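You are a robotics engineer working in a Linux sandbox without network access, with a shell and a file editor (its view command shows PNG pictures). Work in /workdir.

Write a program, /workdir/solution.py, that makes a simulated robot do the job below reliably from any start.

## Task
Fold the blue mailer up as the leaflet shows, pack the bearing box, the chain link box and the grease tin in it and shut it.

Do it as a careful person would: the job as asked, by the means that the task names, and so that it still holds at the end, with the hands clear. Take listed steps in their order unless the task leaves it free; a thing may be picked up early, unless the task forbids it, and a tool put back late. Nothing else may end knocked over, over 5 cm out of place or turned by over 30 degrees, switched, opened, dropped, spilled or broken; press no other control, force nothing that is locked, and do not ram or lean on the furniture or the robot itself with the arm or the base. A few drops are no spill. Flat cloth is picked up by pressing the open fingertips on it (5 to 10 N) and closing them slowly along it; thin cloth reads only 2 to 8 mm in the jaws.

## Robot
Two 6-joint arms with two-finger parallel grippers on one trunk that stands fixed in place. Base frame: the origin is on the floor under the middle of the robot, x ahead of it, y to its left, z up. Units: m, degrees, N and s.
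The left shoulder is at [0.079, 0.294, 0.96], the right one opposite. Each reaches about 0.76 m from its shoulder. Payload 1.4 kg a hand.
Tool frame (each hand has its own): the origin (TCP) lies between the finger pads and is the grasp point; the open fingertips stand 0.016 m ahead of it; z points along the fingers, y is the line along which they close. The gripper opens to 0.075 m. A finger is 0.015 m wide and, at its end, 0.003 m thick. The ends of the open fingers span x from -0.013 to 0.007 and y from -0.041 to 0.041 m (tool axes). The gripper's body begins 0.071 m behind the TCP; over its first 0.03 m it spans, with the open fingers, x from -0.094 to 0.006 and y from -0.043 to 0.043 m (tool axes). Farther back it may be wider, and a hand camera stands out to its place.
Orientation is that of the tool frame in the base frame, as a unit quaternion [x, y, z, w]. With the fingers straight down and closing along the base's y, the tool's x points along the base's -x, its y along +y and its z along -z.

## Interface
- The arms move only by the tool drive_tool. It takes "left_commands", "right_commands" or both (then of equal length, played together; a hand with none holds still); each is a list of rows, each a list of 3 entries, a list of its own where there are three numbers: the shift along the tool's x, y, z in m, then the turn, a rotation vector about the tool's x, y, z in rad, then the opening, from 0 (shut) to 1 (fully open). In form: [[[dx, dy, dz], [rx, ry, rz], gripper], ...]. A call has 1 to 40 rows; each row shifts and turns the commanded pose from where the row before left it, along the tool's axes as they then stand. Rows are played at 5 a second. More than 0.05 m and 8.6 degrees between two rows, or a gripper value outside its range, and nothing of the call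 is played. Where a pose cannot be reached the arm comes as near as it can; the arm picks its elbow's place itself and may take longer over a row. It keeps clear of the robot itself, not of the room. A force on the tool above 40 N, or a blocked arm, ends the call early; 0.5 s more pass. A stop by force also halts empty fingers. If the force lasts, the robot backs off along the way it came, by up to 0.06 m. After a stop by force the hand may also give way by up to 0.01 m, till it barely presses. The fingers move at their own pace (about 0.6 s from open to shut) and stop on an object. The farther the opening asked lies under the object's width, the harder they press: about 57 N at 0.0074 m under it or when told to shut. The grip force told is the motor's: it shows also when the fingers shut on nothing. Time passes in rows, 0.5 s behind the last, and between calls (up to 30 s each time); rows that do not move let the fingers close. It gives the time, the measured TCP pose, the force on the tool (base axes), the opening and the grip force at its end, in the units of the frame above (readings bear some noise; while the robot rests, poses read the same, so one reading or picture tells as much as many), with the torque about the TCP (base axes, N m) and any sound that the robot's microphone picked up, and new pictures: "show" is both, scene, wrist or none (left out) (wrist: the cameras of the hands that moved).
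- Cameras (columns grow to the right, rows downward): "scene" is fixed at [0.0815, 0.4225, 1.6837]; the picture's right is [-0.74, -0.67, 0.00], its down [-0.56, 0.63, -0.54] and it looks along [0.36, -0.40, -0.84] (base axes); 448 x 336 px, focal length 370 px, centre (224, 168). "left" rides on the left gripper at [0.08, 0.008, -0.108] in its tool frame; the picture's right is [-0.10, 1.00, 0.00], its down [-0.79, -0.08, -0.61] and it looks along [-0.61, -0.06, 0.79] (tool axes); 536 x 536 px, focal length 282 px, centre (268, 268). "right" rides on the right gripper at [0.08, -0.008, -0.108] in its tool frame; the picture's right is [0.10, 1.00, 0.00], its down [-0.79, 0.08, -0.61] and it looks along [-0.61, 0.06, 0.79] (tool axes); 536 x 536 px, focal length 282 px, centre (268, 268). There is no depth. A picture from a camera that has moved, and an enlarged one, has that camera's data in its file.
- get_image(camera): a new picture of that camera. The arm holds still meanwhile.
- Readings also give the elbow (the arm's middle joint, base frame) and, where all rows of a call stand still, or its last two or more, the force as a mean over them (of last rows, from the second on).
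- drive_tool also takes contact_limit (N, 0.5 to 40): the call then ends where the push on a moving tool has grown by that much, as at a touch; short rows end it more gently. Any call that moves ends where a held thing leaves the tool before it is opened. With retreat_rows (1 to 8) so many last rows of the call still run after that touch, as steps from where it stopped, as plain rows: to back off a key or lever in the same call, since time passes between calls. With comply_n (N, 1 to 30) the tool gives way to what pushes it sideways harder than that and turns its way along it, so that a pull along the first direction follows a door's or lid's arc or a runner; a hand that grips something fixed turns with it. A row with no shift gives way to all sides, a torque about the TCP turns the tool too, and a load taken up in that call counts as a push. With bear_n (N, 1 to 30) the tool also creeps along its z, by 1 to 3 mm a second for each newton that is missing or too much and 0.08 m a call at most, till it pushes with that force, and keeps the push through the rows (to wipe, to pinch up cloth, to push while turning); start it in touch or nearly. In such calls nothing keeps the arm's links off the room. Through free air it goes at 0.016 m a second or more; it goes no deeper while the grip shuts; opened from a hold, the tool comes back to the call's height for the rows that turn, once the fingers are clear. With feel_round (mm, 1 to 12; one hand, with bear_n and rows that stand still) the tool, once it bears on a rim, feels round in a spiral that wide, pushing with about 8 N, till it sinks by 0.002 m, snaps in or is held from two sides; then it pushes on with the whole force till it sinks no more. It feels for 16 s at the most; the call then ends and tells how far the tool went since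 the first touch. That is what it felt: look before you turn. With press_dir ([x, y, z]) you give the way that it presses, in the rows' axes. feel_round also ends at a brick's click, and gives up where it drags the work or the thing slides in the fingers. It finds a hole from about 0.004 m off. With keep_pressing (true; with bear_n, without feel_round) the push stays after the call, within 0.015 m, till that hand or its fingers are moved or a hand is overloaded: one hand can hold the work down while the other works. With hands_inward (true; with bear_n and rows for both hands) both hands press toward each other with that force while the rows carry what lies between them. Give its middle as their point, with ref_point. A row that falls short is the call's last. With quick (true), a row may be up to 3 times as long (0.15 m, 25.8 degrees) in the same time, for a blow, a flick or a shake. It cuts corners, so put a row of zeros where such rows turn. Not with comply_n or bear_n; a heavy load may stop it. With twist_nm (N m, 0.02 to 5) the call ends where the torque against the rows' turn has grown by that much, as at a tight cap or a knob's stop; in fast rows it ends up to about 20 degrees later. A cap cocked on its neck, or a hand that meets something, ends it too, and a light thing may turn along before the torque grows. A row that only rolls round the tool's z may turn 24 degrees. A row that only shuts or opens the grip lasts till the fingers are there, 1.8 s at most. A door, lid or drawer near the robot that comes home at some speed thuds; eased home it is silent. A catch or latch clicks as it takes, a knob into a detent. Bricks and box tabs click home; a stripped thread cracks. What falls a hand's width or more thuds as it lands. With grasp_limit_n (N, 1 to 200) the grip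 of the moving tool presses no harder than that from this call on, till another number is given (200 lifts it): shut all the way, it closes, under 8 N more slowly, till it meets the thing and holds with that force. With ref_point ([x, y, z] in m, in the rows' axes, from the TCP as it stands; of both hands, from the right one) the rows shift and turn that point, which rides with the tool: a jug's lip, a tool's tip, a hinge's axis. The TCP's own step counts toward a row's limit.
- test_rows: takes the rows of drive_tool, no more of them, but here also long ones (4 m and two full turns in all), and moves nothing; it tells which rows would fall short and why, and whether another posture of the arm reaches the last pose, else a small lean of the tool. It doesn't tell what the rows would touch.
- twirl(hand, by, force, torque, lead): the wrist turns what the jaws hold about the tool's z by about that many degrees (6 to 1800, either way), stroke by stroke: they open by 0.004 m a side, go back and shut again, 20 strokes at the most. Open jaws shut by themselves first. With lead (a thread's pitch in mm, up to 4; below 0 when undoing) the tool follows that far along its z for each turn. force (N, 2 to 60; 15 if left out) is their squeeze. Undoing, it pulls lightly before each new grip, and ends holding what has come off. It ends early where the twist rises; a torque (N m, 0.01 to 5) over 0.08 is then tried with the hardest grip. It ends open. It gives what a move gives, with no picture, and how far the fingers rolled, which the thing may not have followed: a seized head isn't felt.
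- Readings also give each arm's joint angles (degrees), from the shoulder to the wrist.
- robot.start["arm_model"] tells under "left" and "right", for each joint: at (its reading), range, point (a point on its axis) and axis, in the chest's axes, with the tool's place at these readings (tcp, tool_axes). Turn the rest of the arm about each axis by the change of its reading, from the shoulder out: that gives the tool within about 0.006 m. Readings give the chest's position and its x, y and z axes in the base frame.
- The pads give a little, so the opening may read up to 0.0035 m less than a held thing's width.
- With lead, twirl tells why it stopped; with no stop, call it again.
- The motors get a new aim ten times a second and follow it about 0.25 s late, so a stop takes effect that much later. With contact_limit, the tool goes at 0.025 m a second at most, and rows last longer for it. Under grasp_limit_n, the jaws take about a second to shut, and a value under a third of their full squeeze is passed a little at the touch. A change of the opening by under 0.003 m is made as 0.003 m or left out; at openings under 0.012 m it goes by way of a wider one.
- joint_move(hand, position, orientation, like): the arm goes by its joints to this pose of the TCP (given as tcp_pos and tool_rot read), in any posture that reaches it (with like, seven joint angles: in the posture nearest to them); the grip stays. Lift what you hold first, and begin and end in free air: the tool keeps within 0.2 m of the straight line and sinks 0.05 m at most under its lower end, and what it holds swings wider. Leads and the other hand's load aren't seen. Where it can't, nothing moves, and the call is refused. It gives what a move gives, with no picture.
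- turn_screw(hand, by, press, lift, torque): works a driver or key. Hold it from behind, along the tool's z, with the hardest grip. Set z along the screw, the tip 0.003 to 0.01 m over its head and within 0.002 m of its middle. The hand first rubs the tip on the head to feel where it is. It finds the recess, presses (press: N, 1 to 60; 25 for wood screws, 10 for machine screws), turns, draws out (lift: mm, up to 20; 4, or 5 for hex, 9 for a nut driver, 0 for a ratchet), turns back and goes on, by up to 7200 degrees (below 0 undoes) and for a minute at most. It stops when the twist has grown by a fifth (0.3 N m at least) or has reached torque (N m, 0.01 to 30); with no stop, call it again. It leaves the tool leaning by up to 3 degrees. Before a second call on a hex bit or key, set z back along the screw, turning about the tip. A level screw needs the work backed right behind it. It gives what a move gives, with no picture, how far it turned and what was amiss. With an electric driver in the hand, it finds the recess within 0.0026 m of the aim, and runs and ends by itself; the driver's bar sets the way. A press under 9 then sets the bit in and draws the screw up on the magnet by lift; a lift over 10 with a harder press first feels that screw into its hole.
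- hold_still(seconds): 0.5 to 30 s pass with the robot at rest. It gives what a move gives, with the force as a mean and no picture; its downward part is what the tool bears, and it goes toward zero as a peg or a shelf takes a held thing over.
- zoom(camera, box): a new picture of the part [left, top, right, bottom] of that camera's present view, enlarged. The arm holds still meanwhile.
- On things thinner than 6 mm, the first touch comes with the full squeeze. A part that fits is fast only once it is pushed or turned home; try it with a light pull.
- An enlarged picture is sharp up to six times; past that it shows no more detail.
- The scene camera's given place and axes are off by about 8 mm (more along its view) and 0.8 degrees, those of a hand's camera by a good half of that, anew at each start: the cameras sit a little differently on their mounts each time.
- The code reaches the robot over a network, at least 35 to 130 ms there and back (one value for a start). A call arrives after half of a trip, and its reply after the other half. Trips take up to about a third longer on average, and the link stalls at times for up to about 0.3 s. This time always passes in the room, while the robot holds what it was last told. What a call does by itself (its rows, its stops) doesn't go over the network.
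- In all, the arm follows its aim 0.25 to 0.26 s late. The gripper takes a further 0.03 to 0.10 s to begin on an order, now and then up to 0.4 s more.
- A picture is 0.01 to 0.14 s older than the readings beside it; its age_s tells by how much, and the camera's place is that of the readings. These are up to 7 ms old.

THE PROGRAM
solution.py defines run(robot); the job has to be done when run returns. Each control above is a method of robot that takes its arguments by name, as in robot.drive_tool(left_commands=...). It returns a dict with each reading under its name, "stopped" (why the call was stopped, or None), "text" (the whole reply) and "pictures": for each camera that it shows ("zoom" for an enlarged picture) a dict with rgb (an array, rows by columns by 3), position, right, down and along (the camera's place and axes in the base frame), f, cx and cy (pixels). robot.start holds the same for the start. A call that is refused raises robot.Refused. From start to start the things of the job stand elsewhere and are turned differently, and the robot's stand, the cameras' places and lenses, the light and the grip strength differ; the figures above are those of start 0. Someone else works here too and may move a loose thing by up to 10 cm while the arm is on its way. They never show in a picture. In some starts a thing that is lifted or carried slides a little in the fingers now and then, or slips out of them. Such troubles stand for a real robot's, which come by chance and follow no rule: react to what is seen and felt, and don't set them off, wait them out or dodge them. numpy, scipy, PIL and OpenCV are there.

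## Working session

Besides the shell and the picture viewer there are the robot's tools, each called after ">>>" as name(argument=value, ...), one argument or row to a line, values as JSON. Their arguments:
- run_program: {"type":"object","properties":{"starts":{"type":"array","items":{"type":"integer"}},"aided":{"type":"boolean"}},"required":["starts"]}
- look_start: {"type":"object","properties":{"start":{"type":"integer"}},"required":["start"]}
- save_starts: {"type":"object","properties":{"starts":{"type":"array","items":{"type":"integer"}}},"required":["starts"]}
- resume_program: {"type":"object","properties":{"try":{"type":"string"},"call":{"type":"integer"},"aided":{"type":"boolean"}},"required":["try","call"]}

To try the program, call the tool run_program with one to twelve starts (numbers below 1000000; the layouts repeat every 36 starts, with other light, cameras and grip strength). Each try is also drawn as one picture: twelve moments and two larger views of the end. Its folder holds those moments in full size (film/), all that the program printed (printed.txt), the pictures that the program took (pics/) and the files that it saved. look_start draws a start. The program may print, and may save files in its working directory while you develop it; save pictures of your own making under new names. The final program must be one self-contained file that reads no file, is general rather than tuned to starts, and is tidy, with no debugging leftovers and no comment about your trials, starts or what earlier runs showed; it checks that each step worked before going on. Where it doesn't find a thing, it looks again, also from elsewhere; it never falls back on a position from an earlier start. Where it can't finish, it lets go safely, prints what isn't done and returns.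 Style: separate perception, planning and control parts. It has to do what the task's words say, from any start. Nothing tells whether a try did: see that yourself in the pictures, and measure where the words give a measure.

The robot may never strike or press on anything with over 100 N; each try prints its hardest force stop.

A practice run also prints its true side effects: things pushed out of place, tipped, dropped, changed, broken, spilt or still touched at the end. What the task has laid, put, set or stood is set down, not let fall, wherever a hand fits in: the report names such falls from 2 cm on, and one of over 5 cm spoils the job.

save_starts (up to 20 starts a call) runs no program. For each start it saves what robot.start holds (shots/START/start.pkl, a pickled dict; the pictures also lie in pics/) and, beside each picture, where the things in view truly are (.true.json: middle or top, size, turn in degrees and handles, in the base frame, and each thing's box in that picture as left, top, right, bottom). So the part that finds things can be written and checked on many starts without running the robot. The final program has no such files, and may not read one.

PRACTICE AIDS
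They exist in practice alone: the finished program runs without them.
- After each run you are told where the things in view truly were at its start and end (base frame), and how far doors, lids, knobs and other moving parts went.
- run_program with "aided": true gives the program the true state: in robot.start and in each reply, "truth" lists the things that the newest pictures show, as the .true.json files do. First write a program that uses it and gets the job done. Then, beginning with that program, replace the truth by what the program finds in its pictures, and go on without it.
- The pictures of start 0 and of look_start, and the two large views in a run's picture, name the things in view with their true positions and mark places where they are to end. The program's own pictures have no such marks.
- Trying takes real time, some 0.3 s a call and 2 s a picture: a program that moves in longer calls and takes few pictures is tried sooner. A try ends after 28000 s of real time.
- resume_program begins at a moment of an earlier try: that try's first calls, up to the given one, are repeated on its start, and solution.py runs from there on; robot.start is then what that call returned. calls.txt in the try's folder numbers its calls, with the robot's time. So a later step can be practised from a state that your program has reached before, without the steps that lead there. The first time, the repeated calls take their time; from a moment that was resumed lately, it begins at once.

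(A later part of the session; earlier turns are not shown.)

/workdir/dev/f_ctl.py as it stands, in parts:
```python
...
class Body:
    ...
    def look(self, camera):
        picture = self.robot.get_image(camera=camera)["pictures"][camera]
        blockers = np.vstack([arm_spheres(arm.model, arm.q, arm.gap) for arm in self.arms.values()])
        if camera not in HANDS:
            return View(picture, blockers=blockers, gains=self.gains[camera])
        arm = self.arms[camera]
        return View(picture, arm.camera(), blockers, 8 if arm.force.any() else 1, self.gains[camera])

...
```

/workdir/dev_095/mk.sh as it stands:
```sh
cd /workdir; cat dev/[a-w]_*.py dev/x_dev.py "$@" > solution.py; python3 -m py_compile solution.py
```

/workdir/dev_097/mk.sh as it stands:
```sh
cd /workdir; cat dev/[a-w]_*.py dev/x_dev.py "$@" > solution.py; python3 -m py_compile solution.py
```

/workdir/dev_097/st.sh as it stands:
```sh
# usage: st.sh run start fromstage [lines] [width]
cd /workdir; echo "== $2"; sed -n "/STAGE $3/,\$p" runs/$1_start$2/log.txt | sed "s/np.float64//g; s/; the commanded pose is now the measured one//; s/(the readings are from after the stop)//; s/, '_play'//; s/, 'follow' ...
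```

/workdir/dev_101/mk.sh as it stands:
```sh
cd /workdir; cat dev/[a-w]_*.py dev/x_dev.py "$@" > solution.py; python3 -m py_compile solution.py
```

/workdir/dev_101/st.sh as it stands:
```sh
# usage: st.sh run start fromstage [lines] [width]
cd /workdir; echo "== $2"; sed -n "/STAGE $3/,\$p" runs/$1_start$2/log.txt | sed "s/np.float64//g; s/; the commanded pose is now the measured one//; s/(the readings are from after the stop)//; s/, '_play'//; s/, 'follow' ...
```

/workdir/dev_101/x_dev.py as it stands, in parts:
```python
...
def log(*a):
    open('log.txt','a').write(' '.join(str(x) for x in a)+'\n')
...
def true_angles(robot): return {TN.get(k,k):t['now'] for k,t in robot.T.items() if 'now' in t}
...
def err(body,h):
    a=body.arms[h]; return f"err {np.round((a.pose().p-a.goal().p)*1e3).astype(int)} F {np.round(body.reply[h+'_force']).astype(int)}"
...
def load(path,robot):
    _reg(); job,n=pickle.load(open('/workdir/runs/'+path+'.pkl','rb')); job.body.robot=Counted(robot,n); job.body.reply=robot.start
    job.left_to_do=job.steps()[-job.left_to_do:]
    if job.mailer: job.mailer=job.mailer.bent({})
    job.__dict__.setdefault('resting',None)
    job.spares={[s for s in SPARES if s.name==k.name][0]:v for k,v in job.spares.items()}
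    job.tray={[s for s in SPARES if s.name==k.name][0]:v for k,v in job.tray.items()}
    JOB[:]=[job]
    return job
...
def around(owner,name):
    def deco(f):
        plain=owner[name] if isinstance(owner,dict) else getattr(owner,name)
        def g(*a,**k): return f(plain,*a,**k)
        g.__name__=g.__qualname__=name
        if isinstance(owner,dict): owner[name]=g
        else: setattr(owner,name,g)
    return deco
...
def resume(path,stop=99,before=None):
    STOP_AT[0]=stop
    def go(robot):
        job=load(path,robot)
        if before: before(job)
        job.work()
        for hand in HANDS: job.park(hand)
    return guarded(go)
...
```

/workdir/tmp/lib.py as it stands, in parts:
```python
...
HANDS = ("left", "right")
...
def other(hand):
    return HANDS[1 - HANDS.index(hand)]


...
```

```bash
cd /workdir; cat dev/e_ulid.py dev/b_model.py; sh dev/st.sh 101 101 s12 40 220
```

```text
LID_PLACE, TUCK_PLACE = bench_place(0.398, 0.11, 0), bench_place(0.385, 0.12, -21)
TUCK_CREASE = PANELS["tuck"].hinge[0]


def through(points, pace):
    """Pairs of angles along straight lines through these points."""
    return [np.array(a) + k * np.subtract(b, a) for a, b in zip(points, points[1:])
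            for k in np.linspace(0, 1, 2 + int(np.abs(np.subtract(b, a)).max() / pace))[1:]]


def tuck_bend_stroke(along, slant, flip, top, back, mailer):
    """Pinches the tuck flap from above and turns it over, while the lid leans back by so much."""
    now, lid = mailer.angles["tuck"], mailer.angles["lid"]
    grip = at(tool_axes(turn(EZ, -slant) @ -EX, flip * EY), [TUCK_CREASE + 0.024, along, -CARD / 2])

    def held(angle, **more):
        bends = {"tuck": angle, "lid": lid - back * np.clip((angle - 60) / (top - 60), 0, 1)}
        return Step(mailer.bent(bends).panels["tuck"] @ grip, bends=bends, **more)

    start, last = held(now), held(rest_angle(top))
    out = Pose(-(0.016 + 0.033 / np.cos(np.radians(slant))) * EZ)
    return Stroke(
        handled=("tuck",),
        approach=[Step(start.pose @ out @ Pose(-0.01 * EZ), gap=0.03), Step(start.pose @ out)],
        grasp=[start] + [Step(start.pose, gap=0.0)] * 6,
        work=[held(angle) for angle in np.linspace(now, top, 12)[1:]] + [held(top)],
        back=[held(angle) for angle in np.linspace(top, last.bends["tuck"], 6)[1:]],
        release=[Step(last.pose, gap=0.03)] * 3,
        leave=[Step(last.pose @ out, bends=last.bends)])


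def tuck_bend_designs():
    return [partial(tuck_bend_stroke, along, slant, flip, top, back)
            for top, back in ((120, 22), (112, 28)) for slant in (36, 44, 28)
            for along in (0.0, -0.02, 0.02) for flip in (-1, 1)]


def astride_lid(mailer, opening, angle, lean, tilt, flip):
    """The bends for this opening and angle of the tuck flap, and for jaws astride the crease
    between the two: their orientation, their lower corner, and the way from the near finger to the far one."""
    R, corner = pusher(mailer.pose.R[:, 0], lean, tilt, flip)
    bends = {"lid": 180 - mailer.angles["back"] - opening, "tuck": angle}
    return bends, R, corner * [1, 0, 1], R[:, 1] * np.sign(corner[1])


def tuck_in_stroke(along, lean, flip, mailer):
    """The near fingertip, on the tuck flap, lowers the lid and pushes the flap in over the
    front wall; the far one, on the lid, then sends it down behind that wall."""
    def step(opening, angle, radius, tilt, down=0.0, behind=0.0, **more):
        bends, R, corner, across = astride_lid(mailer, opening, angle, lean, tilt, flip)
        shape = mailer.bent(bends)
        lid, point = shape.panels["lid"], shape.panels["tuck"] @ [TUCK_CREASE + radius, along, -CARD - behind]
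        depth = (point - lid @ [TUCK_CREASE, along, -CARD]) @ lid.R[:, 2]
        gap = np.clip(depth / max(-across @ lid.R[:, 2], 0.1), 0.02, 0.068)
        levers = [np.cross(axis, point - hinge) for hinge, axis in map(shape.crease, bends)]
        force = np.linalg.pinv(levers) @ [spring_moment(name, bends[name], mailer.angles[name]) for name in bends]
        return Step(at(R, point + across * gap / 2, corner), gap=gap, bends=bends,
                    force=force * (behind == 0) - down * EZ, **more)

    now, opening = mailer.angles["tuck"], mailer.opening()
    bent, start = max(now + 14, 76), step(opening, now, 0.038, 0, behind=0.012)
    lowered, over, inside = (42, bent, 0.038, 0, 0), (37, 119, 0.03, 26, 0), (17, 110, 0.022, 28, 3)
    return Stroke(
        handled=("lid", "tuck"),
        approach=[Step(start.pose.shifted(0.015 * EZ), gap=start.gap), start],
        work=[step(opening, now, 0.038, 0)]
        + [step(*angles, 0.038, 0) for angles in through([(opening, now), (max(opening - 8, 42), bent), (42, bent)], 8)]
        + [step(*state, speed=0.02) for state in through([lowered, (39, 100, 0.034, 14, 0), over], 6)],
        insert=[step(*state, speed=0.02) for state in through([over, inside], 5)])


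def shut_stroke(along, lean, flip, mailer):
    """The far fingertip presses the lid home, while the near one goes down outside the front wall."""
    def step(opening, tilt, force, behind=0.0, **more):
        bends, R, corner, across = astride_lid(mailer, opening, 90 + opening / 2, lean, tilt, flip)
        lid = mailer.bent(bends).panels["lid"]
        return Step(at(R, lid @ [0.202, along, -CARD - behind] - across * 0.028, corner),
                    gap=0.056, bends=bends, force=force * lid.R[:, 2], **more)

    opening = np.clip(mailer.opening(), 0, 20)
    return Stroke(
        handled=("lid", "tuck"),
        approach=[step(opening, 20, 0, 0.04), step(opening, 20, 0, 0.01)],
        work=[step(opening, 20, 3, speed=0.02)] + [step(opening * k, 14, 4, speed=0.02) for k in (0.65, 0.3, 0)]
        + [step(0, 14, force) for force in (7, 10, 13, 14, 14)],
        leave=[step(0, 14, force, behind) for force, behind in ((7, 0), (0, 0), (0, 0.01), (0, 0.1))])


def lid_designs(stroke):
    return [partial(stroke, along, lean, flip) for along in (-0.01, -0.03, 0.01) for lean in (40, 32, 46) for flip in (-1, 1)]


def steady_stroke(side, along, lean, tilt, flip, mailer, force, push):
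    """The shut fingertips press on the top of a side wall, outside the lid's way."""
    wall = Swing(mailer, sided("outer", side), side * along)
    R, corner = pusher(-wall.out, lean, tilt, flip)
    top = at(R, wall.point(90, 0.0635, 0.0025), corner * [1, 0, 1])
    return Stroke(
        handled=side_panels(side),
        approach=[Step(top @ Pose(-0.04 * EZ), gap=0.0), Step(top.shifted(0.008 * EZ))],
        press=[Step(top, speed=0.015)] + [Step(top, force=-force * k * EZ) for k in (0.25, 0.5, 0.75, 1)],
        brace=[Step(top, force=bracing(push, -force))])


def steady_holds(push):
    return [[partial(steady_stroke, 1, along, lean, tilt, flip, force=16, push=push)
             for along in (0.0, 0.015, -0.015) for tilt in (26, 32) for lean in (0, 12, 24) for flip in (-1, 1)]]


# =============================================================================
# The mailer: its own frame has the origin on the middle of the floor's upper
# face, x toward the lid, y to the left and z up.
# =============================================================================

CARD = 0.003
HALF_DEPTH, HALF_WIDTH, WALL = 0.0564, 0.0933, 0.0628


def in_outline(outline, point):
    return cv2.pointPolygonTest((outline[:, :2] / MM).astype("f4"),
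                                (float(point[0] / MM), float(point[1] / MM)), False) >= 0


def outline_samples(outline, spacing):
    """Points along an outline and the outward normals there."""
    for a, b in zip(outline, np.roll(outline, -1, 0)):
        length = np.linalg.norm(b - a)
        if length < 0.006:
            continue
        along = (b - a) / length
        normal = np.cross(along, EZ)
        if in_outline(outline, (a + b) / 2 + normal * 0.5 * MM):
            normal = -normal
        for s in np.linspace(0.002, length - 0.002, max(2, int(length / spacing))):
            yield a + along * s, normal


class Panel:
    """A flat piece of the blank, hinged to its parent; a positive angle folds it up."""

    def __init__(self, parent, hinge, axis, outline):
        self.parent = parent
        self.hinge = np.r_[np.array(hinge) * MM, -CARD / 2]
        self.axis = np.r_[axis, 0.0]
        self.outline = np.c_[np.array(outline, float) * MM, np.zeros(len(outline))]
        hull = ConvexHull(self.outline[:, :2])
        self.side_middles = np.c_[hull.points[hull.simplices].mean(1), np.zeros(len(hull.simplices))]
        hull = hull.equations
        self.normals = np.vstack([EZ, -EZ, np.c_[hull[:, :2], np.zeros(len(hull))]])
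        self.offsets = np.r_[0, CARD, -hull[:, 2]]
        low, high = self.outline.min(0), self.outline.max(0)
        grid = np.mgrid[low[0]:high[0]:0.006, low[1]:high[1]:0.006].reshape(2, -1).T
        self.cloud = np.array([np.r_[p, 0] for p in grid if self.covers(p)]
                              + [p for p, _ in outline_samples(self.outline, 0.005)]) - EZ * CARD / 2

    def covers(self, point):
        return in_outline(self.outline, point)


def _mirrored(points):
    return [(x, -y) for x, y in points]


def _both_sides(half):
    return half + _mirrored(half)[::-1]


def _blank():
    panels = {
        "floor": Panel(None, (0, 0), (1, 0), _both_sides([(-56.4, 93.3), (56.4, 93.3)])),
        "front": Panel("floor", (-56.4, 0), (0, 1), _both_sides(
            [(-108.6, 3), (-111, 8.5), (-119, 11.4), (-119, 90), (-56.4, 90)])),
        "back": Panel("floor", (56.4, 0), (0, -1), _both_sides([(56.4, 90), (119.3, 90)])),
        "lid": Panel("back", (119.3, 0), (0, -1), _both_sides([(119.3, 82.3), (228.6, 82.3)])),
        "tuck": Panel("lid", (228.6, 0), (0, -1), _both_sides(
            [(228.6, 77.3), (265, 77.3), (273, 75.6), (280, 71), (284.4, 64), (286, 56)])),
    }
    ear = [(59.5, 89.9), (59.5, 138.3), (64, 142.4), (101, 142.4), (115.2, 117), (117, 89.9)]
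    sides = [
        ("ear_back", "back", (88, 89.9), ear),
        ("ear_front", "front", (-88, 89.9), [(-x, y) for x, y in ear]),
        ("outer", "floor", (0, 93.3), [(-56.4, 93.3), (-57.8, 98), (-57.8, 156.3),
                                       (57.8, 156.3), (57.8, 98), (56.4, 93.3)]),
        ("top", "outer", (0, 156.3), [(-53.7, 156.3), (-53.7, 163), (53.7, 163), (53.7, 156.3)]),
        ("inner", "top", (0, 163), [(-53.7, 163), (-50.5, 223.8), (50.5, 223.8), (53.7, 163)]),
        ("wing", "lid", (174, 81.6), [(122, 81.6), (123, 89), (127, 99.3), (136, 112.7),
                                      (149.7, 124.5), (168.5, 135.9), (203.4, 135.9), (222, 81.6)]),
    ]
    for side in (1, -1):
        for name, parent, (x, y), outline in sides:
            panels[sided(name, side)] = Panel(
                parent if parent in panels else sided(parent, side), (x, side * y), (side, 0),
                outline if side > 0 else _mirrored(outline))
    return panels


def sided(name, side):
    return name + ("_left" if side > 0 else "_right")


PANELS = _blank()
SLOTS = [np.array([(sx * x, sy * y, 0) for x, y in ((18, 84.6), (41.6, 84.6), (41.6, 89), (18, 89))]) * MM
         for sx in (1, -1) for sy in (1, -1)]


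def crease_of(name):
    """The narrow top of a side wall bends as much as the inner wall does, so they share one angle."""
    return name.replace("top", "inner")


CREASES = [name for name in PANELS if name != "floor" and crease_of(name) == name]


def lineage(name):
    """The creases between the panel and the floor."""
    return [] if name == "floor" else [crease_of(name)] + lineage(PANELS[name].parent)


def carried_by(crease):
    """The panels that move when this crease bends."""
    return [name for name in PANELS if crease in lineage(name)]


def _joined(name, point, normal):
    """Whether the panel goes on into another one at this point of its outline."""
    return any(panel.covers(point + normal * 0.0015) for other, panel in PANELS.items()
               if panel.parent == name or other == PANELS[name].parent)


def _edges(name):
    """Points on the panel's cut edges and on the outside of its creases, and the edges' directions there."""
    samples = [(p - EZ * depth, np.cross(n, EZ)) for p, n in outline_samples(PANELS[name].outline, 0.005)
               for depth in ((CARD,) if _joined(name, p, n) else (0, CARD))
               if not (abs(p[1]) > 0.22 and 0.016 < abs(p[0]) < 0.044)
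               and not (name == "front" and abs(p[1]) < 0.013 and p[0] < -0.1)]
    return np.array([p for p, _ in samples]), np.array([along for _, along in samples])


EDGES = {name: _edges(name) for name in PANELS}
BLUE_FACES = {name: np.array([True, True] + [_joined(name, *side) for side in zip(panel.side_middles, panel.normals[2:])])
              for name, panel in PANELS.items()}


class Mailer:
    """Where the mailer stands, and how far each crease is bent, in degrees."""

    def __init__(self, pose, angles=None):
        self.pose, self.angles = pose, {name: (angles or {}).get(name, 0.0) for name in CREASES}
        self.panels = {"floor": pose}
        for name, panel in list(PANELS.items())[1:]:
            self.panels[name] = self.panels[panel.parent] @ about(panel.hinge, panel.axis, self.angles[crease_of(name)])

    def bent(self, angles):
        return Mailer(self.pose, self.angles | angles)

    def placed(self, pose):
        return Mailer(pose, self.angles)

    def is_rolled(self, side):
        return bool(self.angles[sided("inner", side)] > 80)

    def opening(self):
        """How many degrees the lid stands above its shut position."""
        return 180 - self.angles["back"] - self.angles["lid"]

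    def crease(self, name):
        """A point on the panel's hinge and the hinge's axis, in the base frame."""
        return self.panels[name] @ PANELS[name].hinge, self.panels[name].R @ PANELS[name].axis

    def cloud(self, without=()):
        return np.vstack([self.panels[name] @ panel.cloud for name, panel in PANELS.items() if name not in without])

    def cast(self, origin, rays):
        """How far along each ray the card lies, and whether it shows a blue face there."""
        depth, blue = np.full(len(rays), np.inf), np.zeros(len(rays), bool)
        for name, panel in PANELS.items():
            pose = self.panels[name]
            closing = rays @ pose.R @ panel.normals.T + 1e-12
            crossing = (panel.offsets - panel.normals @ (pose.inverse() @ origin)) / closing
            entry = np.where(closing < 0, crossing, -np.inf)
            near = entry.max(1)
            hit = (near > 0) & (near < np.minimum(depth, np.where(closing > 0, crossing, np.inf).min(1)))
            depth[hit], blue[hit] = near[hit], BLUE_FACES[name][entry[hit].argmax(1)]
        return depth, blue


def _flat_rim():
    rim = [(p, -n) for slot in SLOTS for p, n in outline_samples(slot, 0.005)]
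    for panel in PANELS.values():
        for p, n in outline_samples(panel.outline, 0.005):
            at_tab = abs(p[1]) > 0.22 and 0.016 < abs(p[0]) < 0.044
            if not at_tab and not any(q.covers(p + n * 0.004) for q in PANELS.values()):
                rim.append((p, n))
    return np.array([p for p, _ in rim]), np.array([n for _, n in rim])


FLAT_RIM = _flat_rim()


== 101
STAGE s12 bend the lids right wing #471 t1246
plan R push wing_right 0.012 0.041 168 0.028 0.004 z[ 0.1 0.8 -0.6] z[ 0.5 0.5 -0.7] m14 
plan L clasp front 0.05 -35 1 m16 
slide [0.398 0.11 ] -0 clasp outer_right 0.01 42 -1 m9
  see#474 [0.363 0.126] -0 s0.60/175 
      #477 M=[0.374, 0.114, 0.741] 2 t0 bearing box=[0.368, 0.16, 0.751] chain link box=[0.369, 0.112, 0.751] grease tin=[0.377, 0.063, 0.752]
  see#479 [0.389 0.114] 2 s0.79/163 
slide [0.398 0.11 ] -0 clasp outer_right 0.01 26 -1 m17
      #480 M=[0.38, 0.112, 0.741] 1 t0
  see#482 [0.394 0.112] 1 s0.75/167 
plan R push wing_right 0.012 0.041 168 0.028 0.004 z[ 0.1 0.8 -0.6] z[ 0.5 0.5 -0.7] m16 
plan L clasp front 0.05 -35 1 m16 
      #483 bearing box=[0.377, 0.158, 0.751]
   resync 483 left [-0.5 -0.6 -0.9  2.2 -0.4 -0.7] 
  see#486 [0.394 0.112] 1 s0.78/107 
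      #487 chain link box=[0.377, 0.109, 0.751]
  see#491 [0.395 0.113] 1 s0.92/192 
      #494 wingR=70 M=[0.395, 0.125, 0.749] 12 t5 bearing box=[0.382, 0.17, 0.755] chain link box=[0.39, 0.123, 0.759] grease tin=[0.407, 0.076, 0.764]
      #495 back=91 wingR=45 M=[0.384, 0.116, 0.742] 4 t1 bearing box=[0.376, 0.162, 0.752] chain link box=[0.378, 0.114, 0.752] grease tin=[0.388, 0.065, 0.753]
  see#497 [0.397 0.117] 3 s0.86/286 wingR=109(45) lid=2 
  see#497 [0.398 0.117] 4 s0.84/285 wingR=31(45) lid=2 
STAGE s13 bend the lids left wing #497 t1317
plan L push wing_left -0.012 0.041 168 0.028 0.004 z[ 0.1 -0.8 -0.6] z[ 0.4 -0.7 -0.6] m19 
plan R clasp front -0.035 35 -1 m22 
  see#501 [0.393 0.118] 4 s0.76/127 wingR=109(45) 
  see#505 [0.395 0.115] 4 s0.79/174 wingR=110(45) 
      #507 lid=-3 wingL=163
      #508 wingL=85
  see#510 [0.395 0.118] 4 s0.82/241 wingL=98(85) wingR=115(45) lid=-3 
  see#510 [0.396 0.118] 4 s0.76/264 wingL=26(85) wingR=113(45) lid=0(-3) 
STAGE s14 bend the tuck flap #510 t1366
plan R tuck_bend 0.02 36 -1 120 22 m14 
plan L steady 1 0.0 0 26 -1 m15 
slide [0.385 0.12 ] -21 clasp front -0.035 15 -1 m31
      #512 M=[0.369, 0.118, 0.741] -21 t0 chain link box=[0.363, 0.118, 0.751] grease tin=[0.352, 0.07, 0.752]
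  see#514 [0.381 0.117] -21 s0.84/170 front=92(89) wingL=97(85) wingR=115(44) 
plan R tuck_bend 0.02 36 -1 120 22 m14 
plan L steady 1 0.0 0 26 -1 m15 
  see#516 [0.382 0.118] -21 s0.63/184 back=86(89) wingL=95(85) wingR=115(44) 
   resync 520 right [-0.3  1.  -3.   1.9 -0.3 -0.1] 
```

```bash
cd /workdir; for s in 90 91 93 94 95 96 97 98 99; do echo "== $s"; awk '/STAGE s12/{f=1} /STAGE s14/{f=0} f' runs/101_start$s/log.txt | grep -E "wing[LR]=|STAGE|plan [LR] push" | grep -v "^STAGE s12" | sed 's/bearing box.*//; s/chain link.*//; s/grease tin.*//' | cut -c1-130; done
```

```text
== 90
plan R push wing_right 0.012 0.041 168 0.028 0.004 z[ 0.1 0.8 -0.6] z[ 0.5 0.5 -0.7] m17 
plan R push wing_right 0.012 0.041 168 0.028 0.004 z[ 0.1 0.8 -0.6] z[ 0.5 0.5 -0.7] m15 
      #509 lid=-3 wingR=157 M=[0.391, 0.121, 0.742] 6 t0 
      #510 wingR=84
  see#512 [0.395 0.12 ] 6 s0.85/311 wingR=83 lid=-3 
  see#512 [0.395 0.12 ] 6 s0.83/296 wingR=34(84) lid=-3 
plan R push wing_right 0.012 0.041 168 0.028 0.004 z[ 0.6 0.5 -0.6] z[ 0.6 0.5 -0.6] m30 
      #517 wingR=169
      #518 wingR=93
  see#520 [0.395 0.121] 6 s0.86/311 wingR=94 lid=-3 ['wingR']
  see#520 [0.395 0.121] 6 s0.86/311 wingR=93 lid=-3 ['wingR']
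  see#520 [0.395 0.121] 6 s0.86/311 wingR=94 lid=-3 ['wingR']
  see#522 [0.395 0.121] 6 s0.88/570 wingR=92 lid=-2 
  see#522 [0.395 0.121] 6 s0.88/570 wingR=92 lid=-2 
  see#522 [0.395 0.121] 6 s0.88/570 wingR=92 lid=-2 
STAGE s13 bend the lid's left wing #522 t1433
plan L push wing_left -0.012 0.041 168 0.028 0.004 z[-0 -0.7 -0.7] z[ 0.2 -0.4 -0.9] m15 
      #532 wingL=162
      #533 wingL=87
  see#535 [0.391 0.118] 5 s0.93/243 wingL=86 lid=-2 
  see#535 [0.392 0.118] 5 s0.86/167 wingL=47(87) lid=0(-4) 
== 91
plan R push wing_right 0.012 0.041 168 0.028 0.004 z[ 0.1 0.8 -0.6] z[ 0.5 0.5 -0.7] m16 
plan R push wing_right 0.012 0.041 168 0.028 0.004 z[ 0.1 0.8 -0.6] z[ 0.5 0.5 -0.7] m15 
      #480 lid=-3 wingR=160 M=[0.406, 0.128, 0.742] 7 t0 
      #481 wingR=73
  see#483 [0.392 0.126] 7 s0.77/281 wingR=85(73) lid=-2 ['wingR']
  see#483 [0.392 0.126] 6 s0.76/285 wingR=32(73) lid=-3 
  see#483 [0.392 0.126] 7 s0.76/280 wingR=114(73) lid=-3 ['wingR']
  see#485 [0.392 0.126] 7 s0.82/530 wingR=72 lid=-2 
  see#485 [0.393 0.126] 7 s0.75/458 wingR=32(73) lid=-2 ['wingR']
  see#485 [0.392 0.126] 7 s0.82/531 wingR=72 lid=-2 
plan R push wing_right 0.012 0.041 168 0.028 0.004 z[ 0.4 0.7 -0.6] z[ 0.4 0.7 -0.6] m26 
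      #490 wingR=172
      #491 wingR=95
  see#493 [0.391 0.126] 7 s0.92/285 wingR=90(95) lid=-2 ['wingR']
  see#493 [0.391 0.126] 7 s0.92/287 wingR=85(95) lid=-2 
STAGE s13 bend the lid's left wing #493 t1361
plan L push wing_left -0.012 0.041 168 0.028 0.004 z[-0 -0.7 -0.7] z[ 0.2 -0.4 -0.9] m15 
  see#497 [0.389 0.128] 7 s0.91/139 wingR=90(95) 
  see#502 [0.39  0.121] 6 s0.96/134 wingR=90(95) 
      #504 wingL=164
      #505 wingL=88
  see#507 [0.391 0.122] 6 s0.93/245 wingL=87 lid=-2 
  see#507 [0.391 0.123] 6 s0.86/171 wingL=46(88) lid=-1(-4) ['wingL']
== 93
plan R push wing_right 0.012 0.041 168 0.028 0.004 z[ 0.1 0.8 -0.6] z[ 0.5 0.5 -0.7] m15 
plan R push wing_right 0.012 0.041 168 0.028 0.004 z[ 0.1 0.8 -0.6] z[ 0.5 0.5 -0.7] m18 
      #508 lid=-3 wingR=152 M=[0.407, 0.122, 0.742] 6 t0 
      #509 wingR=71
  see#511 [0.401 0.121] 6 s0.84/331 wingR=69 lid=-1 
  see#511 [0.401 0.121] 6 s0.79/299 wingR=36(71) lid=-1 
  see#513 [0.401 0.121] 6 s0.85/594 wingR=70 lid=-1 
  see#513 [0.401 0.121] 6 s0.76/501 wingR=36(71) lid=-0(-3) ['wingR']
  see#513 [0.401 0.121] 6 s0.85/594 wingR=70 lid=-1 
plan R push wing_right 0.012 0.041 168 0.028 0.004 z[ 0.4 0.7 -0.6] z[ 0.4 0.7 -0.6] m26 
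  see#516 [0.401 0.122] 5 s0.94/178 wingR=68(71) 
      #518 wingR=170
      #519 wingR=93
  see#521 [0.401 0.121] 5 s0.90/289 wingR=84(93) lid=-3 
  see#521 [0.401 0.121] 5 s0.89/293 wingR=83(93) lid=-3 
STAGE s13 bend the lid's left wing #521 t1429
plan L push wing_left -0.012 0.041 168 0.028 0.004 z[-0 -0.7 -0.7] z[ 0.2 -0.4 -0.9] m15 
  see#525 [0.4   0.122] 5 s0.91/125 wingR=89(93) 
  see#529 [0.398 0.117] 5 s0.96/146 wingR=89(93) lid=-4(-1) 
      #531 wingL=166
      #532 wingL=89
  see#534 [0.4   0.119] 5 s0.89/220 wingL=88 wingR=89(93) lid=-2 
  see#534 [0.401 0.119] 5 s0.76/158 wingL=-30(89) wingR=89(93) lid=-2 ['wingL', 'lid']
== 94
plan R push wing_right 0.012 0.041 168 0.028 0.004 z[ 0.1 0.8 -0.6] z[ 0.5 0.5 -0.7] m16 
      #688 lid=-3 wingR=156 M=[0.375, 0.133, 0.741] 5 t0
      #689 wingR=83
  see#691 [0.371 0.13 ] 4 s0.84/328 wingR=68(83) lid=-2 ['wingR']
  see#691 [0.371 0.13 ] 4 s0.82/295 wingR=33(83) lid=-2 
  see#691 [0.37 0.13] 4 s0.87/302 wingR=82 lid=-2 
  see#693 [0.37  0.131] 4 s0.90/533 wingR=82 lid=-2 
  see#693 [0.371 0.131] 4 s0.82/496 wingR=33(83) lid=-2 ['wingR']
  see#693 [0.37  0.131] 4 s0.90/532 wingR=82 lid=-2 
plan R push wing_right 0.012 0.041 168 0.028 0.004 z[ 0.1 0.8 -0.6] z[ 0.1 0.8 -0.6] m18 
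  see#696 [0.369 0.13 ] 4 s0.91/213 wingR=80(83) 
      #698 wingR=170
      #699 wingR=93
  see#701 [0.37 0.13] 4 s0.91/309 wingR=92 lid=-2 
  see#701 [0.37 0.13] 4 s0.91/309 wingR=91 lid=-2 
STAGE s13 bend the lid's left wing #701 t1872
plan L push wing_left -0.012 0.041 168 0.028 0.004 z[-0 -0.7 -0.7] z[ 0.1 -0.8 -0.6] m12 
      #711 wingL=164
      #712 wingL=87
  see#714 [0.369 0.126] 4 s0.92/228 wingL=85 wingR=90(93) lid=-3 
  see#714 [0.37  0.126] 4 s0.82/183 wingL=26(87) lid=-2 ['wingL']
== 95
plan R push wing_right 0.012 0.041 168 0.028 0.004 z[ 0.1 0.8 -0.6] z[ 0.5 0.5 -0.7] m15 
plan R push wing_right 0.012 0.041 168 0.028 0.004 z[ 0  0.5 -0.9] z[ 0.6 -0.3 -0.7] m18 
plan R push wing_right 0.012 0.041 168 0.028 0.004 z[ 0.1 0.8 -0.6] z[ 0.8 0 -0.6] m24 
plan R push wing_right 0.012 0.041 168 0.028 0.004 z[ 0  0.5 -0.9] z[ 0.6 -0.3 -0.7] m18 
plan R push wing_right 0.012 0.041 168 0.028 0.004 z[ 0.1 0.8 -0.6] z[ 0.5 0.5 -0.7] m17 
plan R push wing_right 0.012 0.041 168 0.028 0.004 z[ 0.1 0.8 -0.6] z[ 0.5 0.5 -0.7] m18 
      #491 back=91 lid=6 wingR=32 M=[0.399, 0.107, 0.751] 3 t6 
  see#494 [0.38  0.109] -3 s0.86/258 back=95(91) wingR=118(32) lid=-6(6) 
  see#494 [0.38  0.109] -3 s0.89/263 wingR=32 lid=-0(6) 
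  see#496 [0.381 0.11 ] -2 s0.86/367 wingR=115(32) lid=-0(6) 
  see#496 [0.381 0.109] -2 s0.92/421 wingR=32 lid=0(6) 
  see#496 [0.381 0.109] -2 s0.91/424 wingR=32 lid=0(6) 
plan R push wing_right 0.012 0.041 168 0.028 0.004 z[ 0.1 0.8 -0.6] z[ 0.4 0.7 -0.6] m21 
      #501 lid=-3 wingR=160
      #502 wingR=80
  see#504 [0.382 0.11 ] -2 s0.93/286 wingR=78 lid=-4 
  see#504 [0.382 0.11 ] -2 s0.93/286 wingR=77(80) lid=-4 
plan R push wing_right 0.012 0.041 168 0.028 0.004 z[ 0.6 0.5 -0.6] z[ 0.6 0.5 -0.6] m30 
      #509 wingR=169
      #510 wingR=94
  see#512 [0.382 0.11 ] -1 s0.89/317 wingR=83(94) lid=-4 ['wingR']
  see#512 [0.382 0.11 ] -1 s0.90/305 wingR=92 lid=-4 ['wingR']
  see#512 [0.382 0.11 ] -1 s0.90/305 wingR=94 lid=-4 ['wingR']
  see#514 [0.383 0.11 ] -1 s0.93/521 wingR=92 lid=-3 
  see#514 [0.383 0.11 ] -1 s0.94/521 wingR=92 lid=-3 
  see#514 [0.383 0.11 ] -1 s0.93/521 wingR=92 lid=-3 
STAGE s13 bend the lid's left wing #514 t1361
plan L push wing_left -0.012 0.041 168 0.028 0.004 z[-0 -0.7 -0.7] z[ 0.1 -0.8 -0.6] m12 
      #525 wingL=162
      #526 wingL=86
  see#528 [0.379 0.107] -2 s0.94/215 wingL=84(86) lid=-4 
  see#528 [0.38  0.108] -2 s0.87/172 back=92(89) wingL=26(86) lid=-7(-4) ['wingL']
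== 96
plan R push wing_right 0.012 0.041 168 0.028 0.004 z[ 0.1 0.8 -0.6] z[ 0.5 0.5 -0.7] m16 
plan R push wing_right 0.012 0.041 168 0.028 0.004 z[ 0.1 0.8 -0.6] z[ 0.5 0.5 -0.7] m17 
      #544 wingR=68 M=[0.416, 0.133, 0.749] 14 t5 
      #545 back=91 wingR=54 M=[0.403, 0.127, 0.742] 6 t0 
  see#547 [0.392 0.128] 6 s0.74/324 wingR=53 lid=1 
  see#547 [0.392 0.128] 6 s0.71/288 wingR=33(54) lid=2 
  see#549 [0.391 0.128] 6 s0.80/559 wingR=54 lid=-0 
  see#549 [0.391 0.128] 6 s0.74/466 wingR=33(54) lid=1 ['wingR']
  see#549 [0.391 0.128] 6 s0.80/559 wingR=54 lid=-0 
plan R push wing_right 0.012 0.041 168 0.028 0.004 z[ 0.4 0.7 -0.6] z[ 0.4 0.7 -0.6] m21 
      #554 lid=-3 wingR=165
      #555 wingR=84
  see#557 [0.391 0.128] 6 s0.78/288 wingR=83 lid=-3 
  see#557 [0.391 0.128] 6 s0.78/291 wingR=80(84) lid=-3 ['wingR']
plan R push wing_right 0.012 0.041 168 0.028 0.004 z[ 0.6 0.5 -0.6] z[ 0.6 0.5 -0.6] m30 
      #562 wingR=170
      #563 wingR=96
  see#565 [0.392 0.127] 6 s0.86/301 wingR=97 lid=-2 ['wingR']
  see#565 [0.392 0.127] 6 s0.87/303 wingR=95 lid=-2 ['wingR']
  see#565 [0.392 0.127] 6 s0.86/300 wingR=98(96) lid=-2 ['wingR']
  see#567 [0.391 0.127] 6 s0.88/541 wingR=94 lid=-2 
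  see#567 [0.391 0.127] 6 s0.88/541 wingR=94 lid=-2 
  see#567 [0.391 0.127] 6 s0.88/541 wingR=94 lid=-2 
STAGE s13 bend the lid's left wing #567 t1492
plan L push wing_left -0.012 0.041 168 0.028 0.004 z[-0 -0.7 -0.7] z[ 0.2 -0.4 -0.9] m15 
      #579 wingL=169
      #580 wingL=90
  see#582 [0.39  0.125] 5 s0.93/228 wingL=89 lid=-2 
  see#582 [0.391 0.125] 5 s0.83/166 wingL=44(90) lid=0 ['wingL']
== 97
plan R push wing_right 0.012 0.041 168 0.028 0.004 z[ 0.1 0.8 -0.6] z[ 0.5 0.5 -0.7] m16 
plan R push wing_right 0.012 0.041 168 0.028 0.004 z[ 0.1 0.8 -0.6] z[ 0.5 0.5 -0.7] m15 
      #594 lid=-3 wingR=152 M=[0.39, 0.122, 0.742] 5 t0 
      #595 wingR=81
  see#597 [0.394 0.122] 5 s0.83/316 wingR=79 lid=-1 
  see#597 [0.394 0.122] 5 s0.78/312 wingR=33(81) lid=-2 ['wingR']
plan R push wing_right 0.012 0.041 168 0.028 0.004 z[ 0.6 0.5 -0.6] z[ 0.6 0.5 -0.6] m29 
      #602 wingR=170
      #603 wingR=92
  see#605 [0.393 0.121] 5 s0.65/386 wingR=65(92) lid=-2 ['wingR']
  see#605 [0.393 0.121] 5 s0.70/363 wingR=76(92) lid=-2 ['wingR']
  see#605 [0.393 0.121] 5 s0.68/373 wingR=70(92) lid=-2 ['wingR']
  see#607 [0.392 0.122] 5 s0.72/560 wingR=91 lid=-2 
  see#607 [0.392 0.122] 5 s0.72/560 wingR=91 lid=-2 
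  see#607 [0.392 0.122] 5 s0.72/560 wingR=91 lid=-2 
STAGE s13 bend the lid's left wing #607 t1521
plan L push wing_left -0.012 0.041 168 0.028 0.004 z[-0 -0.7 -0.7] z[ 0.2 -0.4 -0.9] m15 
      #619 wingL=164
      #620 wingL=88
  see#622 [0.392 0.12 ] 4 s0.91/231 wingL=87 lid=-1 
  see#622 [0.393 0.12 ] 4 s0.78/159 wingL=44(88) lid=0(-3) ['wingL']
== 98
plan R push wing_right 0.012 0.041 168 0.028 0.004 z[ 0.1 0.8 -0.6] z[ 0.5 0.5 -0.7] m16 
plan R push wing_right 0.012 0.041 168 0.028 0.004 z[ 0.1 0.8 -0.6] z[ 0.5 0.5 -0.7] m18 
      #488 wingR=67 M=[0.406, 0.131, 0.75] 13 t5 
      #489 back=91 wingR=58 M=[0.395, 0.128, 0.742] 7 t0 
  see#491 [0.394 0.126] 7 s0.89/327 wingR=57 lid=-1 
  see#491 [0.395 0.126] 7 s0.84/281 wingR=34(58) lid=-0 
  see#493 [0.394 0.126] 7 s0.92/519 wingR=58 lid=-1 
  see#493 [0.394 0.126] 7 s0.83/426 wingR=34(58) lid=-1 ['wingR']
  see#493 [0.394 0.126] 7 s0.92/519 wingR=58 lid=-1 
plan R push wing_right 0.012 0.041 168 0.028 0.004 z[ 0.4 0.7 -0.6] z[ 0.4 0.7 -0.6] m22 
      #499 lid=-3 wingR=162
      #500 wingR=72
  see#502 [0.394 0.126] 7 s0.91/304 wingR=71 lid=-3 
  see#502 [0.394 0.126] 7 s0.91/303 wingR=71 lid=-3 
plan R push wing_right 0.012 0.041 168 0.028 0.004 z[ 0.4 0.7 -0.6] z[ 0.4 0.7 -0.6] m26 
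      #507 wingR=166
      #508 wingR=93
  see#510 [0.394 0.125] 7 s0.93/278 wingR=87(93) lid=-3 
  see#510 [0.394 0.125] 7 s0.92/285 wingR=86(93) lid=-3 
STAGE s13 bend the lid's left wing #510 t1356
plan L push wing_left -0.012 0.041 168 0.028 0.004 z[-0 -0.7 -0.7] z[ 0.2 -0.4 -0.9] m15 
  see#514 [0.392 0.127] 7 s0.87/115 wingR=90(93) 
  see#518 [0.393 0.123] 5 s0.69/152 wingR=90(93) 
      #521 wingL=165
      #522 wingL=88
  see#524 [0.395 0.125] 6 s0.93/206 wingL=87 wingR=90(93) lid=-3 
  see#524 [0.396 0.125] 6 s0.80/136 wingL=44(88) wingR=90(93) lid=-1 ['wingL']
== 99
plan R push wing_right 0.012 0.041 168 0.028 0.004 z[ 0.1 0.8 -0.6] z[ 0.5 0.5 -0.7] m16 
plan R push wing_right 0.012 0.041 168 0.028 0.004 z[ 0.1 0.8 -0.6] z[ 0.5 0.5 -0.7] m18 
      #468 lid=-3 wingR=152 M=[0.397, 0.122, 0.742] 8 t0 
      #469 wingR=81
  see#471 [0.397 0.121] 7 s0.86/316 wingR=79 lid=-2 
  see#471 [0.397 0.121] 7 s0.84/304 wingR=35(81) lid=-1 
plan R push wing_right 0.012 0.041 168 0.028 0.004 z[ 0.6 0.5 -0.6] z[ 0.6 0.5 -0.6] m30 
      #476 wingR=169
      #477 wingR=92
  see#479 [0.397 0.121] 7 s0.84/361 wingR=71(92) lid=-2 ['wingR']
  see#479 [0.397 0.121] 7 s0.85/357 wingR=75(92) lid=-2 ['wingR']
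  see#479 [0.397 0.121] 7 s0.84/361 wingR=74(92) lid=-2 ['wingR']
  see#481 [0.396 0.121] 7 s0.91/578 wingR=91 lid=-2 
  see#481 [0.396 0.121] 7 s0.91/579 wingR=91 lid=-2 
  see#481 [0.396 0.121] 7 s0.91/578 wingR=91 lid=-2 
STAGE s13 bend the lid's left wing #481 t1347
plan L push wing_left -0.012 0.041 168 0.028 0.004 z[-0 -0.7 -0.7] z[ 0.2 -0.4 -0.9] m14 
      #492 wingL=169
      #493 wingL=90
  see#495 [0.394 0.119] 6 s0.90/222 wingL=90 lid=-2 
  see#495 [0.395 0.119] 7 s0.79/154 wingL=41(90) lid=0(-3) ['wingL']
```

```bash
cd /workdir; cat dev/f_ctl.py
```

```text
# =============================================================================
# Control
# =============================================================================

ROW_TIME = 0.2


class Arm:
    """One arm's state, and the rows that make its soft joints follow a path.

    hold: the stroke by which it holds the mailer; astray: the robot's command may differ from the one kept here."""

    def __init__(self, start, hand):
        self.hand, self.model = hand, ArmModel(start, hand)
        self.chain = self.model.chain
        self.q = joint_reading(start, hand)
        self.aim, self.command = self.q.copy(), self.q.copy()
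        self.way, self.force = np.zeros(6), np.zeros(3)
        self.gap = min(FULL_GAP, start[hand + "_finger_gap"])
        self.trim = np.zeros((2, 6))
        self.hold, self.astray = None, False

    def pose(self):
        return self.model.tool(self.q, self.way)

    def goal(self):
        return self.model.tool(self.aim, self.way)

    def sunk(self):
        """How far the hand is below its goal."""
        return self.goal().p[2] - self.pose().p[2]

    def camera(self):
        return self.model.camera(self.q + self.model.give(self.q, self.force), self.way)

    def spheres(self):
        """The room that the arm takes, both where it is and where it is told to be."""
        return np.vstack([arm_spheres(self.model, q, self.gap) for q in (self.aim, self.command)])

    def lag(self):
        """How far each joint trails its command, for the way it last went."""
        load = np.abs(self.chain.weight_torque(self.aim))
        friction = np.radians([0.33, 0.4, 0.7, 0.5, 0.6, 0.6] + load * [0, 0.09, 0.02, 0.7, 0.7, 0])
        forward = (1 + self.way) / 2
        return self.way * friction + forward * self.trim[1] + (1 - forward) * self.trim[0]

    def learn_lag(self):
        """Takes most of what the resting arm is short of its aim into the lag."""
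        self.trim += (0.5 + 0.25 * np.array([-self.way, self.way])) * np.clip(self.aim - self.q, -0.012, 0.012)

    def row_counts(self, steps, speed):
        counts, pose = [], self.goal()
        for step in steps:
            distance, angle = pose.gap(step.pose)
            pace, pose = (step.speed or speed) * ROW_TIME, step.pose
            counts.append(int(max(1, np.ceil(max(distance / pace, angle / min(7.0, pace * 400)) - 0.02))))
        return counts

    def track(self, steps, speed, counts=None):
        """Joint aims, gaps and forces, one for each row, along straight lines through the steps."""
        out, q, pose, gap, force = [], self.aim, self.goal(), self.gap, self.force
        for step, count in zip(steps, self.row_counts(steps, speed) if counts is None else counts):
            new_gap = gap if step.gap is None else step.gap
            for k in np.arange(1, count + 1) / count:
                q, miss = self.model.solve(pose.toward(step.pose, k), q, self.way, margin=np.radians(1.5))
                if miss > 0.002:
                    raise JobFailed(f"the {self.hand} arm cannot reach {np.round(step.pose.p, 3)}")
                out.append((q, gap + k * (new_gap - gap), force + k * (step.force - force)))
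            pose, gap, force = step.pose, new_gap, step.force
        return out

    def joint_track(self, postures, gap=None):
        out, q = [], self.aim
        for posture in postures:
            travel = self.chain.forward(q)[0].gap(self.chain.forward(posture)[0])[0]
            count = int(max(1, np.ceil(max(np.degrees(np.abs(posture - q)).max() / 7, travel / 0.035))))
            out += [(q + (posture - q) * k / count, self.gap if gap is None else gap, np.zeros(3))
                    for k in range(1, count + 1)]
            q = posture
        return out

    def advance(self, aim, gap, force):
        """The command that brings the joints to this aim against their friction."""
        change = aim - self.aim
        self.way = np.where(np.abs(change) > np.radians(0.04), np.sign(change),
                            np.clip(self.way + change / np.radians(0.04), -1, 1))
        self.aim, self.gap, self.force = aim, gap, force
        self.trim *= np.exp(-np.abs(change).max())
        return self.clamp(aim + self.lag() + self.chain.lead(aim, force))

    def clamp(self, q):
        return np.clip(q, self.chain.limits[:, 0] + 0.004, self.chain.limits[:, 1] - 0.004)

    def rows_needed(self, start, command):
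        distance, angle = self.chain.forward(start)[0].gap(self.chain.forward(command)[0])
        return int(max(1, np.ceil(max(distance / 0.046, angle / 8.2))))

    def rows(self, start, command, gap, count):
        first, last = self.chain.forward(start)[0], self.chain.forward(command)[0]
        poses = [first.toward(last, k / count) for k in range(count + 1)]
        changes = [before.inverse() @ pose for before, pose in zip(poses, poses[1:])]
        return [[change.p.tolist(), log_rot(change.R).tolist(), float(np.clip(gap / FULL_GAP, 0, 1))]
                for change in changes]

    def start_afresh(self, command):
        self.aim, self.command = self.q.copy(), command.copy()
        self.way, self.force, self.trim, self.hold = np.zeros(6), np.zeros(3), np.zeros((2, 6)), None


class Body:
    """Both arms and the cameras, behind the robot's calls."""

    def __init__(self, robot):
        self.robot, self.reply = robot, robot.start
        self.arms = {hand: Arm(robot.start, hand) for hand in HANDS}
        self.clicks = 0
        self.gains = dict.fromkeys(("scene", *HANDS), 1.0)

    def _call(self, control, **arguments):
        try:
            self.reply = getattr(self.robot, control)(**arguments)
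        except self.robot.Refused as refusal:
            raise JobFailed(str(refusal)) from refusal
        self.clicks += str(self.reply.get("heard")).count("click")
        for hand, arm in self.arms.items():
            if hand + "_joint angles" in self.reply:
                arm.q = joint_reading(self.reply, hand)
        return self.reply

    def _play(self, frames, **options):
        """Plays frames, each a joint command and a gap for every moving hand, in as few calls as may be."""
        stops = 0
        while frames:
            rows, ends = {hand: [] for hand in frames[0]}, []
            for frame in frames:
                count = max(self.arms[hand].rows_needed(self.arms[hand].command, frame[hand][0]) for hand in frame)
                if ends and ends[-1] + count > 40:
                    break
                for hand, (command, gap) in frame.items():
                    rows[hand] += self.arms[hand].rows(self.arms[hand].command, command, gap, count)
                    self.arms[hand].command = command
                ends.append(len(rows[hand]))
            reply = self._call("drive_tool", **{hand + "_commands": r for hand, r in rows.items()}, **options)
            if reply["stopped"]:
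                stops += 1
                row, holds = self._after_stop(reply["stopped"], stops)
                frames = [holds | frame for frame in frames[min(len(frames) - 1, np.searchsorted(ends, row)):]]
            elif "out of reach" in reply["text"]:
                raise JobFailed(re.search(r".*out of reach.*", reply["text"])[0])
            else:
                frames = frames[len(ends):]

    def _after_stop(self, reason, count):
        """A stop leaves both arms slack. Work goes on if card has only left the fingers, or if the hand that holds
        the mailer was jolted, once and not by the other arm; this gives the row, and the holding hand's command."""
        holds = {hand: (arm.command, arm.gap) for hand, arm in self.arms.items() if arm.hold}
        for arm in self.arms.values():
            arm.command, arm.astray = arm.q.copy(), True
        where = re.search(r"row (\d+) \((\w+) hand", reason)
        apart = sphere_distances(*(arm_spheres(arm.model, arm.q, arm.gap) for arm in self.arms.values())).min() > 0.015
        if where and (count < 4 and "left the tool" in reason or count < 2 and "force" in reason and where[2] in holds and apart):
            return int(where[1]), holds
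        raise JobFailed(reason)

    def follow(self, tracks, rest=1, **options):
        """Plays the arms' tracks together; the shorter one holds still at its end."""
        count = max(len(track) for track in tracks.values()) + rest
        commands = {hand: [(self.arms[hand].advance(*point), point[1]) for point in track] for hand, track in tracks.items()}
        self._play([{hand: c[min(k, len(c) - 1)] for hand, c in commands.items()} for k in range(count)], **options)

    def move(self, hand, steps, speed=0.04, **options):
        """One hand goes through its steps; if the other holds the work down, it leans against the push."""
        tracks, holder = {hand: self.arms[hand].track(steps, speed)}, self.arms[other(hand)]
        if holder.hold and (any(force[:2].any() for _, _, force in tracks[hand]) or holder.force[:2].any()):
            tracks[holder.hand] = [(holder.aim, holder.gap, bracing(force, holder.force[2]))
                                   for _, _, force in tracks[hand]]
        self.follow(tracks, **options)

    def move_both(self, steps, speed=0.04, **options):
        """Both hands go through their steps, keeping pace with each other."""
        counts = np.max([self.arms[hand].row_counts(steps[hand], speed) for hand in HANDS], 0)
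        self.follow({hand: self.arms[hand].track(steps[hand], speed, counts) for hand in HANDS}, **options)

    def settle(self, hand, within=0.003):
        """Nudges the joints that have stuck well short of their aim or slid past it."""
        arm = self.arms[hand]
        for _ in range(2):
            arm.learn_lag()
            if arm.pose().gap(arm.goal())[0] < within:
                break
            error = arm.aim - arm.q
            arm.way = np.where(error * arm.way > 0, np.sign(error), 0.6 * np.sign(error) * (np.abs(error) > 0.003))
            self.follow({hand: [(arm.aim, arm.gap, arm.force)]}, rest=2)

    def resync(self, hand):
        """Gives a free arm an absolute command, so that later rows start from a known pose."""
        arm, pose = self.arms[hand], pose_reading(self.reply, hand).shifted(0.004 * EZ)
        self._call("joint_move", hand=hand, position=pose.p.tolist(), orientation=self.reply[hand + "_tool_rot"],
                   like=self.reply[hand + "_joint angles"])
        arm.start_afresh(arm.chain.inverse(pose, arm.q)[0])
        arm.astray = False

    def withdraw(self, hand, way, release=True):
        """Shifts the fingers by this much from wherever they are told to be; first they release what they hold."""
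        arm = self.arms[hand]
        if release:
            arm.gap = min(FULL_GAP, self.gap(hand) + 0.02 * (self.gap(hand) > 0.001))
        shift = pose_reading(self.reply, hand).R.T @ way / 12
        arm.hold, arm.astray = None, True
        self._call("drive_tool", **{hand + "_commands": [[(k * shift).tolist(), [0, 0, 0], arm.gap / FULL_GAP]
                                                         for k in [0] * 5 + [1] * 12 + [0] * 2]})

    def gap(self, hand):
        return self.reply[hand + "_finger_gap"]

    def look(self, camera):
        picture = self.robot.get_image(camera=camera)["pictures"][camera]
        blockers = np.vstack([arm_spheres(arm.model, arm.q, arm.gap) for arm in self.arms.values()])
        if camera not in HANDS:
            return View(picture, blockers=blockers, gains=self.gains[camera])
        arm = self.arms[camera]
        return View(picture, arm.camera(), blockers, 8 if arm.force.any() else 1, self.gains[camera])

    def look_at_blank(self, camera, blank):
        """A picture whose colour cast is measured on the flat blank; the camera's later pictures are balanced alike."""
        view = self.look(camera)
        gains = view.card_gains(Mailer(blank).cloud()[::7])
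        if gains is not None:
            view.balance(gains)
            self.gains[camera] = gains if np.isscalar(self.gains[camera]) else 0.7 * self.gains[camera] + 0.3 * gains
        return view
```

```bash
cd /workdir; python3 - <<'E'
s=open('dev/x_dev.py').read()
s=s.replace("    job.__dict__.setdefault('resting',None)\n","    job.__dict__.setdefault('resting',None); job.body.__dict__.setdefault('gains',dict.fromkeys(('scene',*HANDS),1.0))\n")
open('dev/x_dev.py','w').write(s)
E
cat > dev/z6.py <<'E'
@around(Worker,'play')
def _(plain,job,hand,stroke,*parts):
    kind=stroke.design.func.__name__ if stroke.design else ''
    if kind!='push_stroke': return plain(job,hand,stroke,*parts)
    log('R first',np.round(stroke.design.args[-2],2).tolist(),'last',np.round(stroke.design.args[-1],2).tolist())
    for name in parts or stroke.parts:
        steps=stroke.parts[name]
        cuts={'approach':[0,2],'work':[0,2,4,6,8,10,12,99]}.get(name,[0,99])
        for a,b in zip(cuts,cuts[1:]):
            if not steps[a:b]: continue
            s=copy(stroke); s.parts={name:steps[a:b]}; plain(job,hand,s,name)
            job.body.look(hand); job.body.robot.zoom(camera='scene',box=[170,90,310,195])
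            T=true_angles(job.body.robot); arm=job.arms[hand]
            log('     >',job.body.robot.n,name,b,[round(v) for v in (steps[a:b][-1].bends or {}).values()],err(job.body,hand),err(job.body,other(hand)),'| T',T.get('wing_right'),T.get('lid'),T.get('back'))
    raise SystemExit
run=resume('101_start101/s12',13)
E
sh dev/mk.sh dev/z6.py
```

```text
(no output)
```

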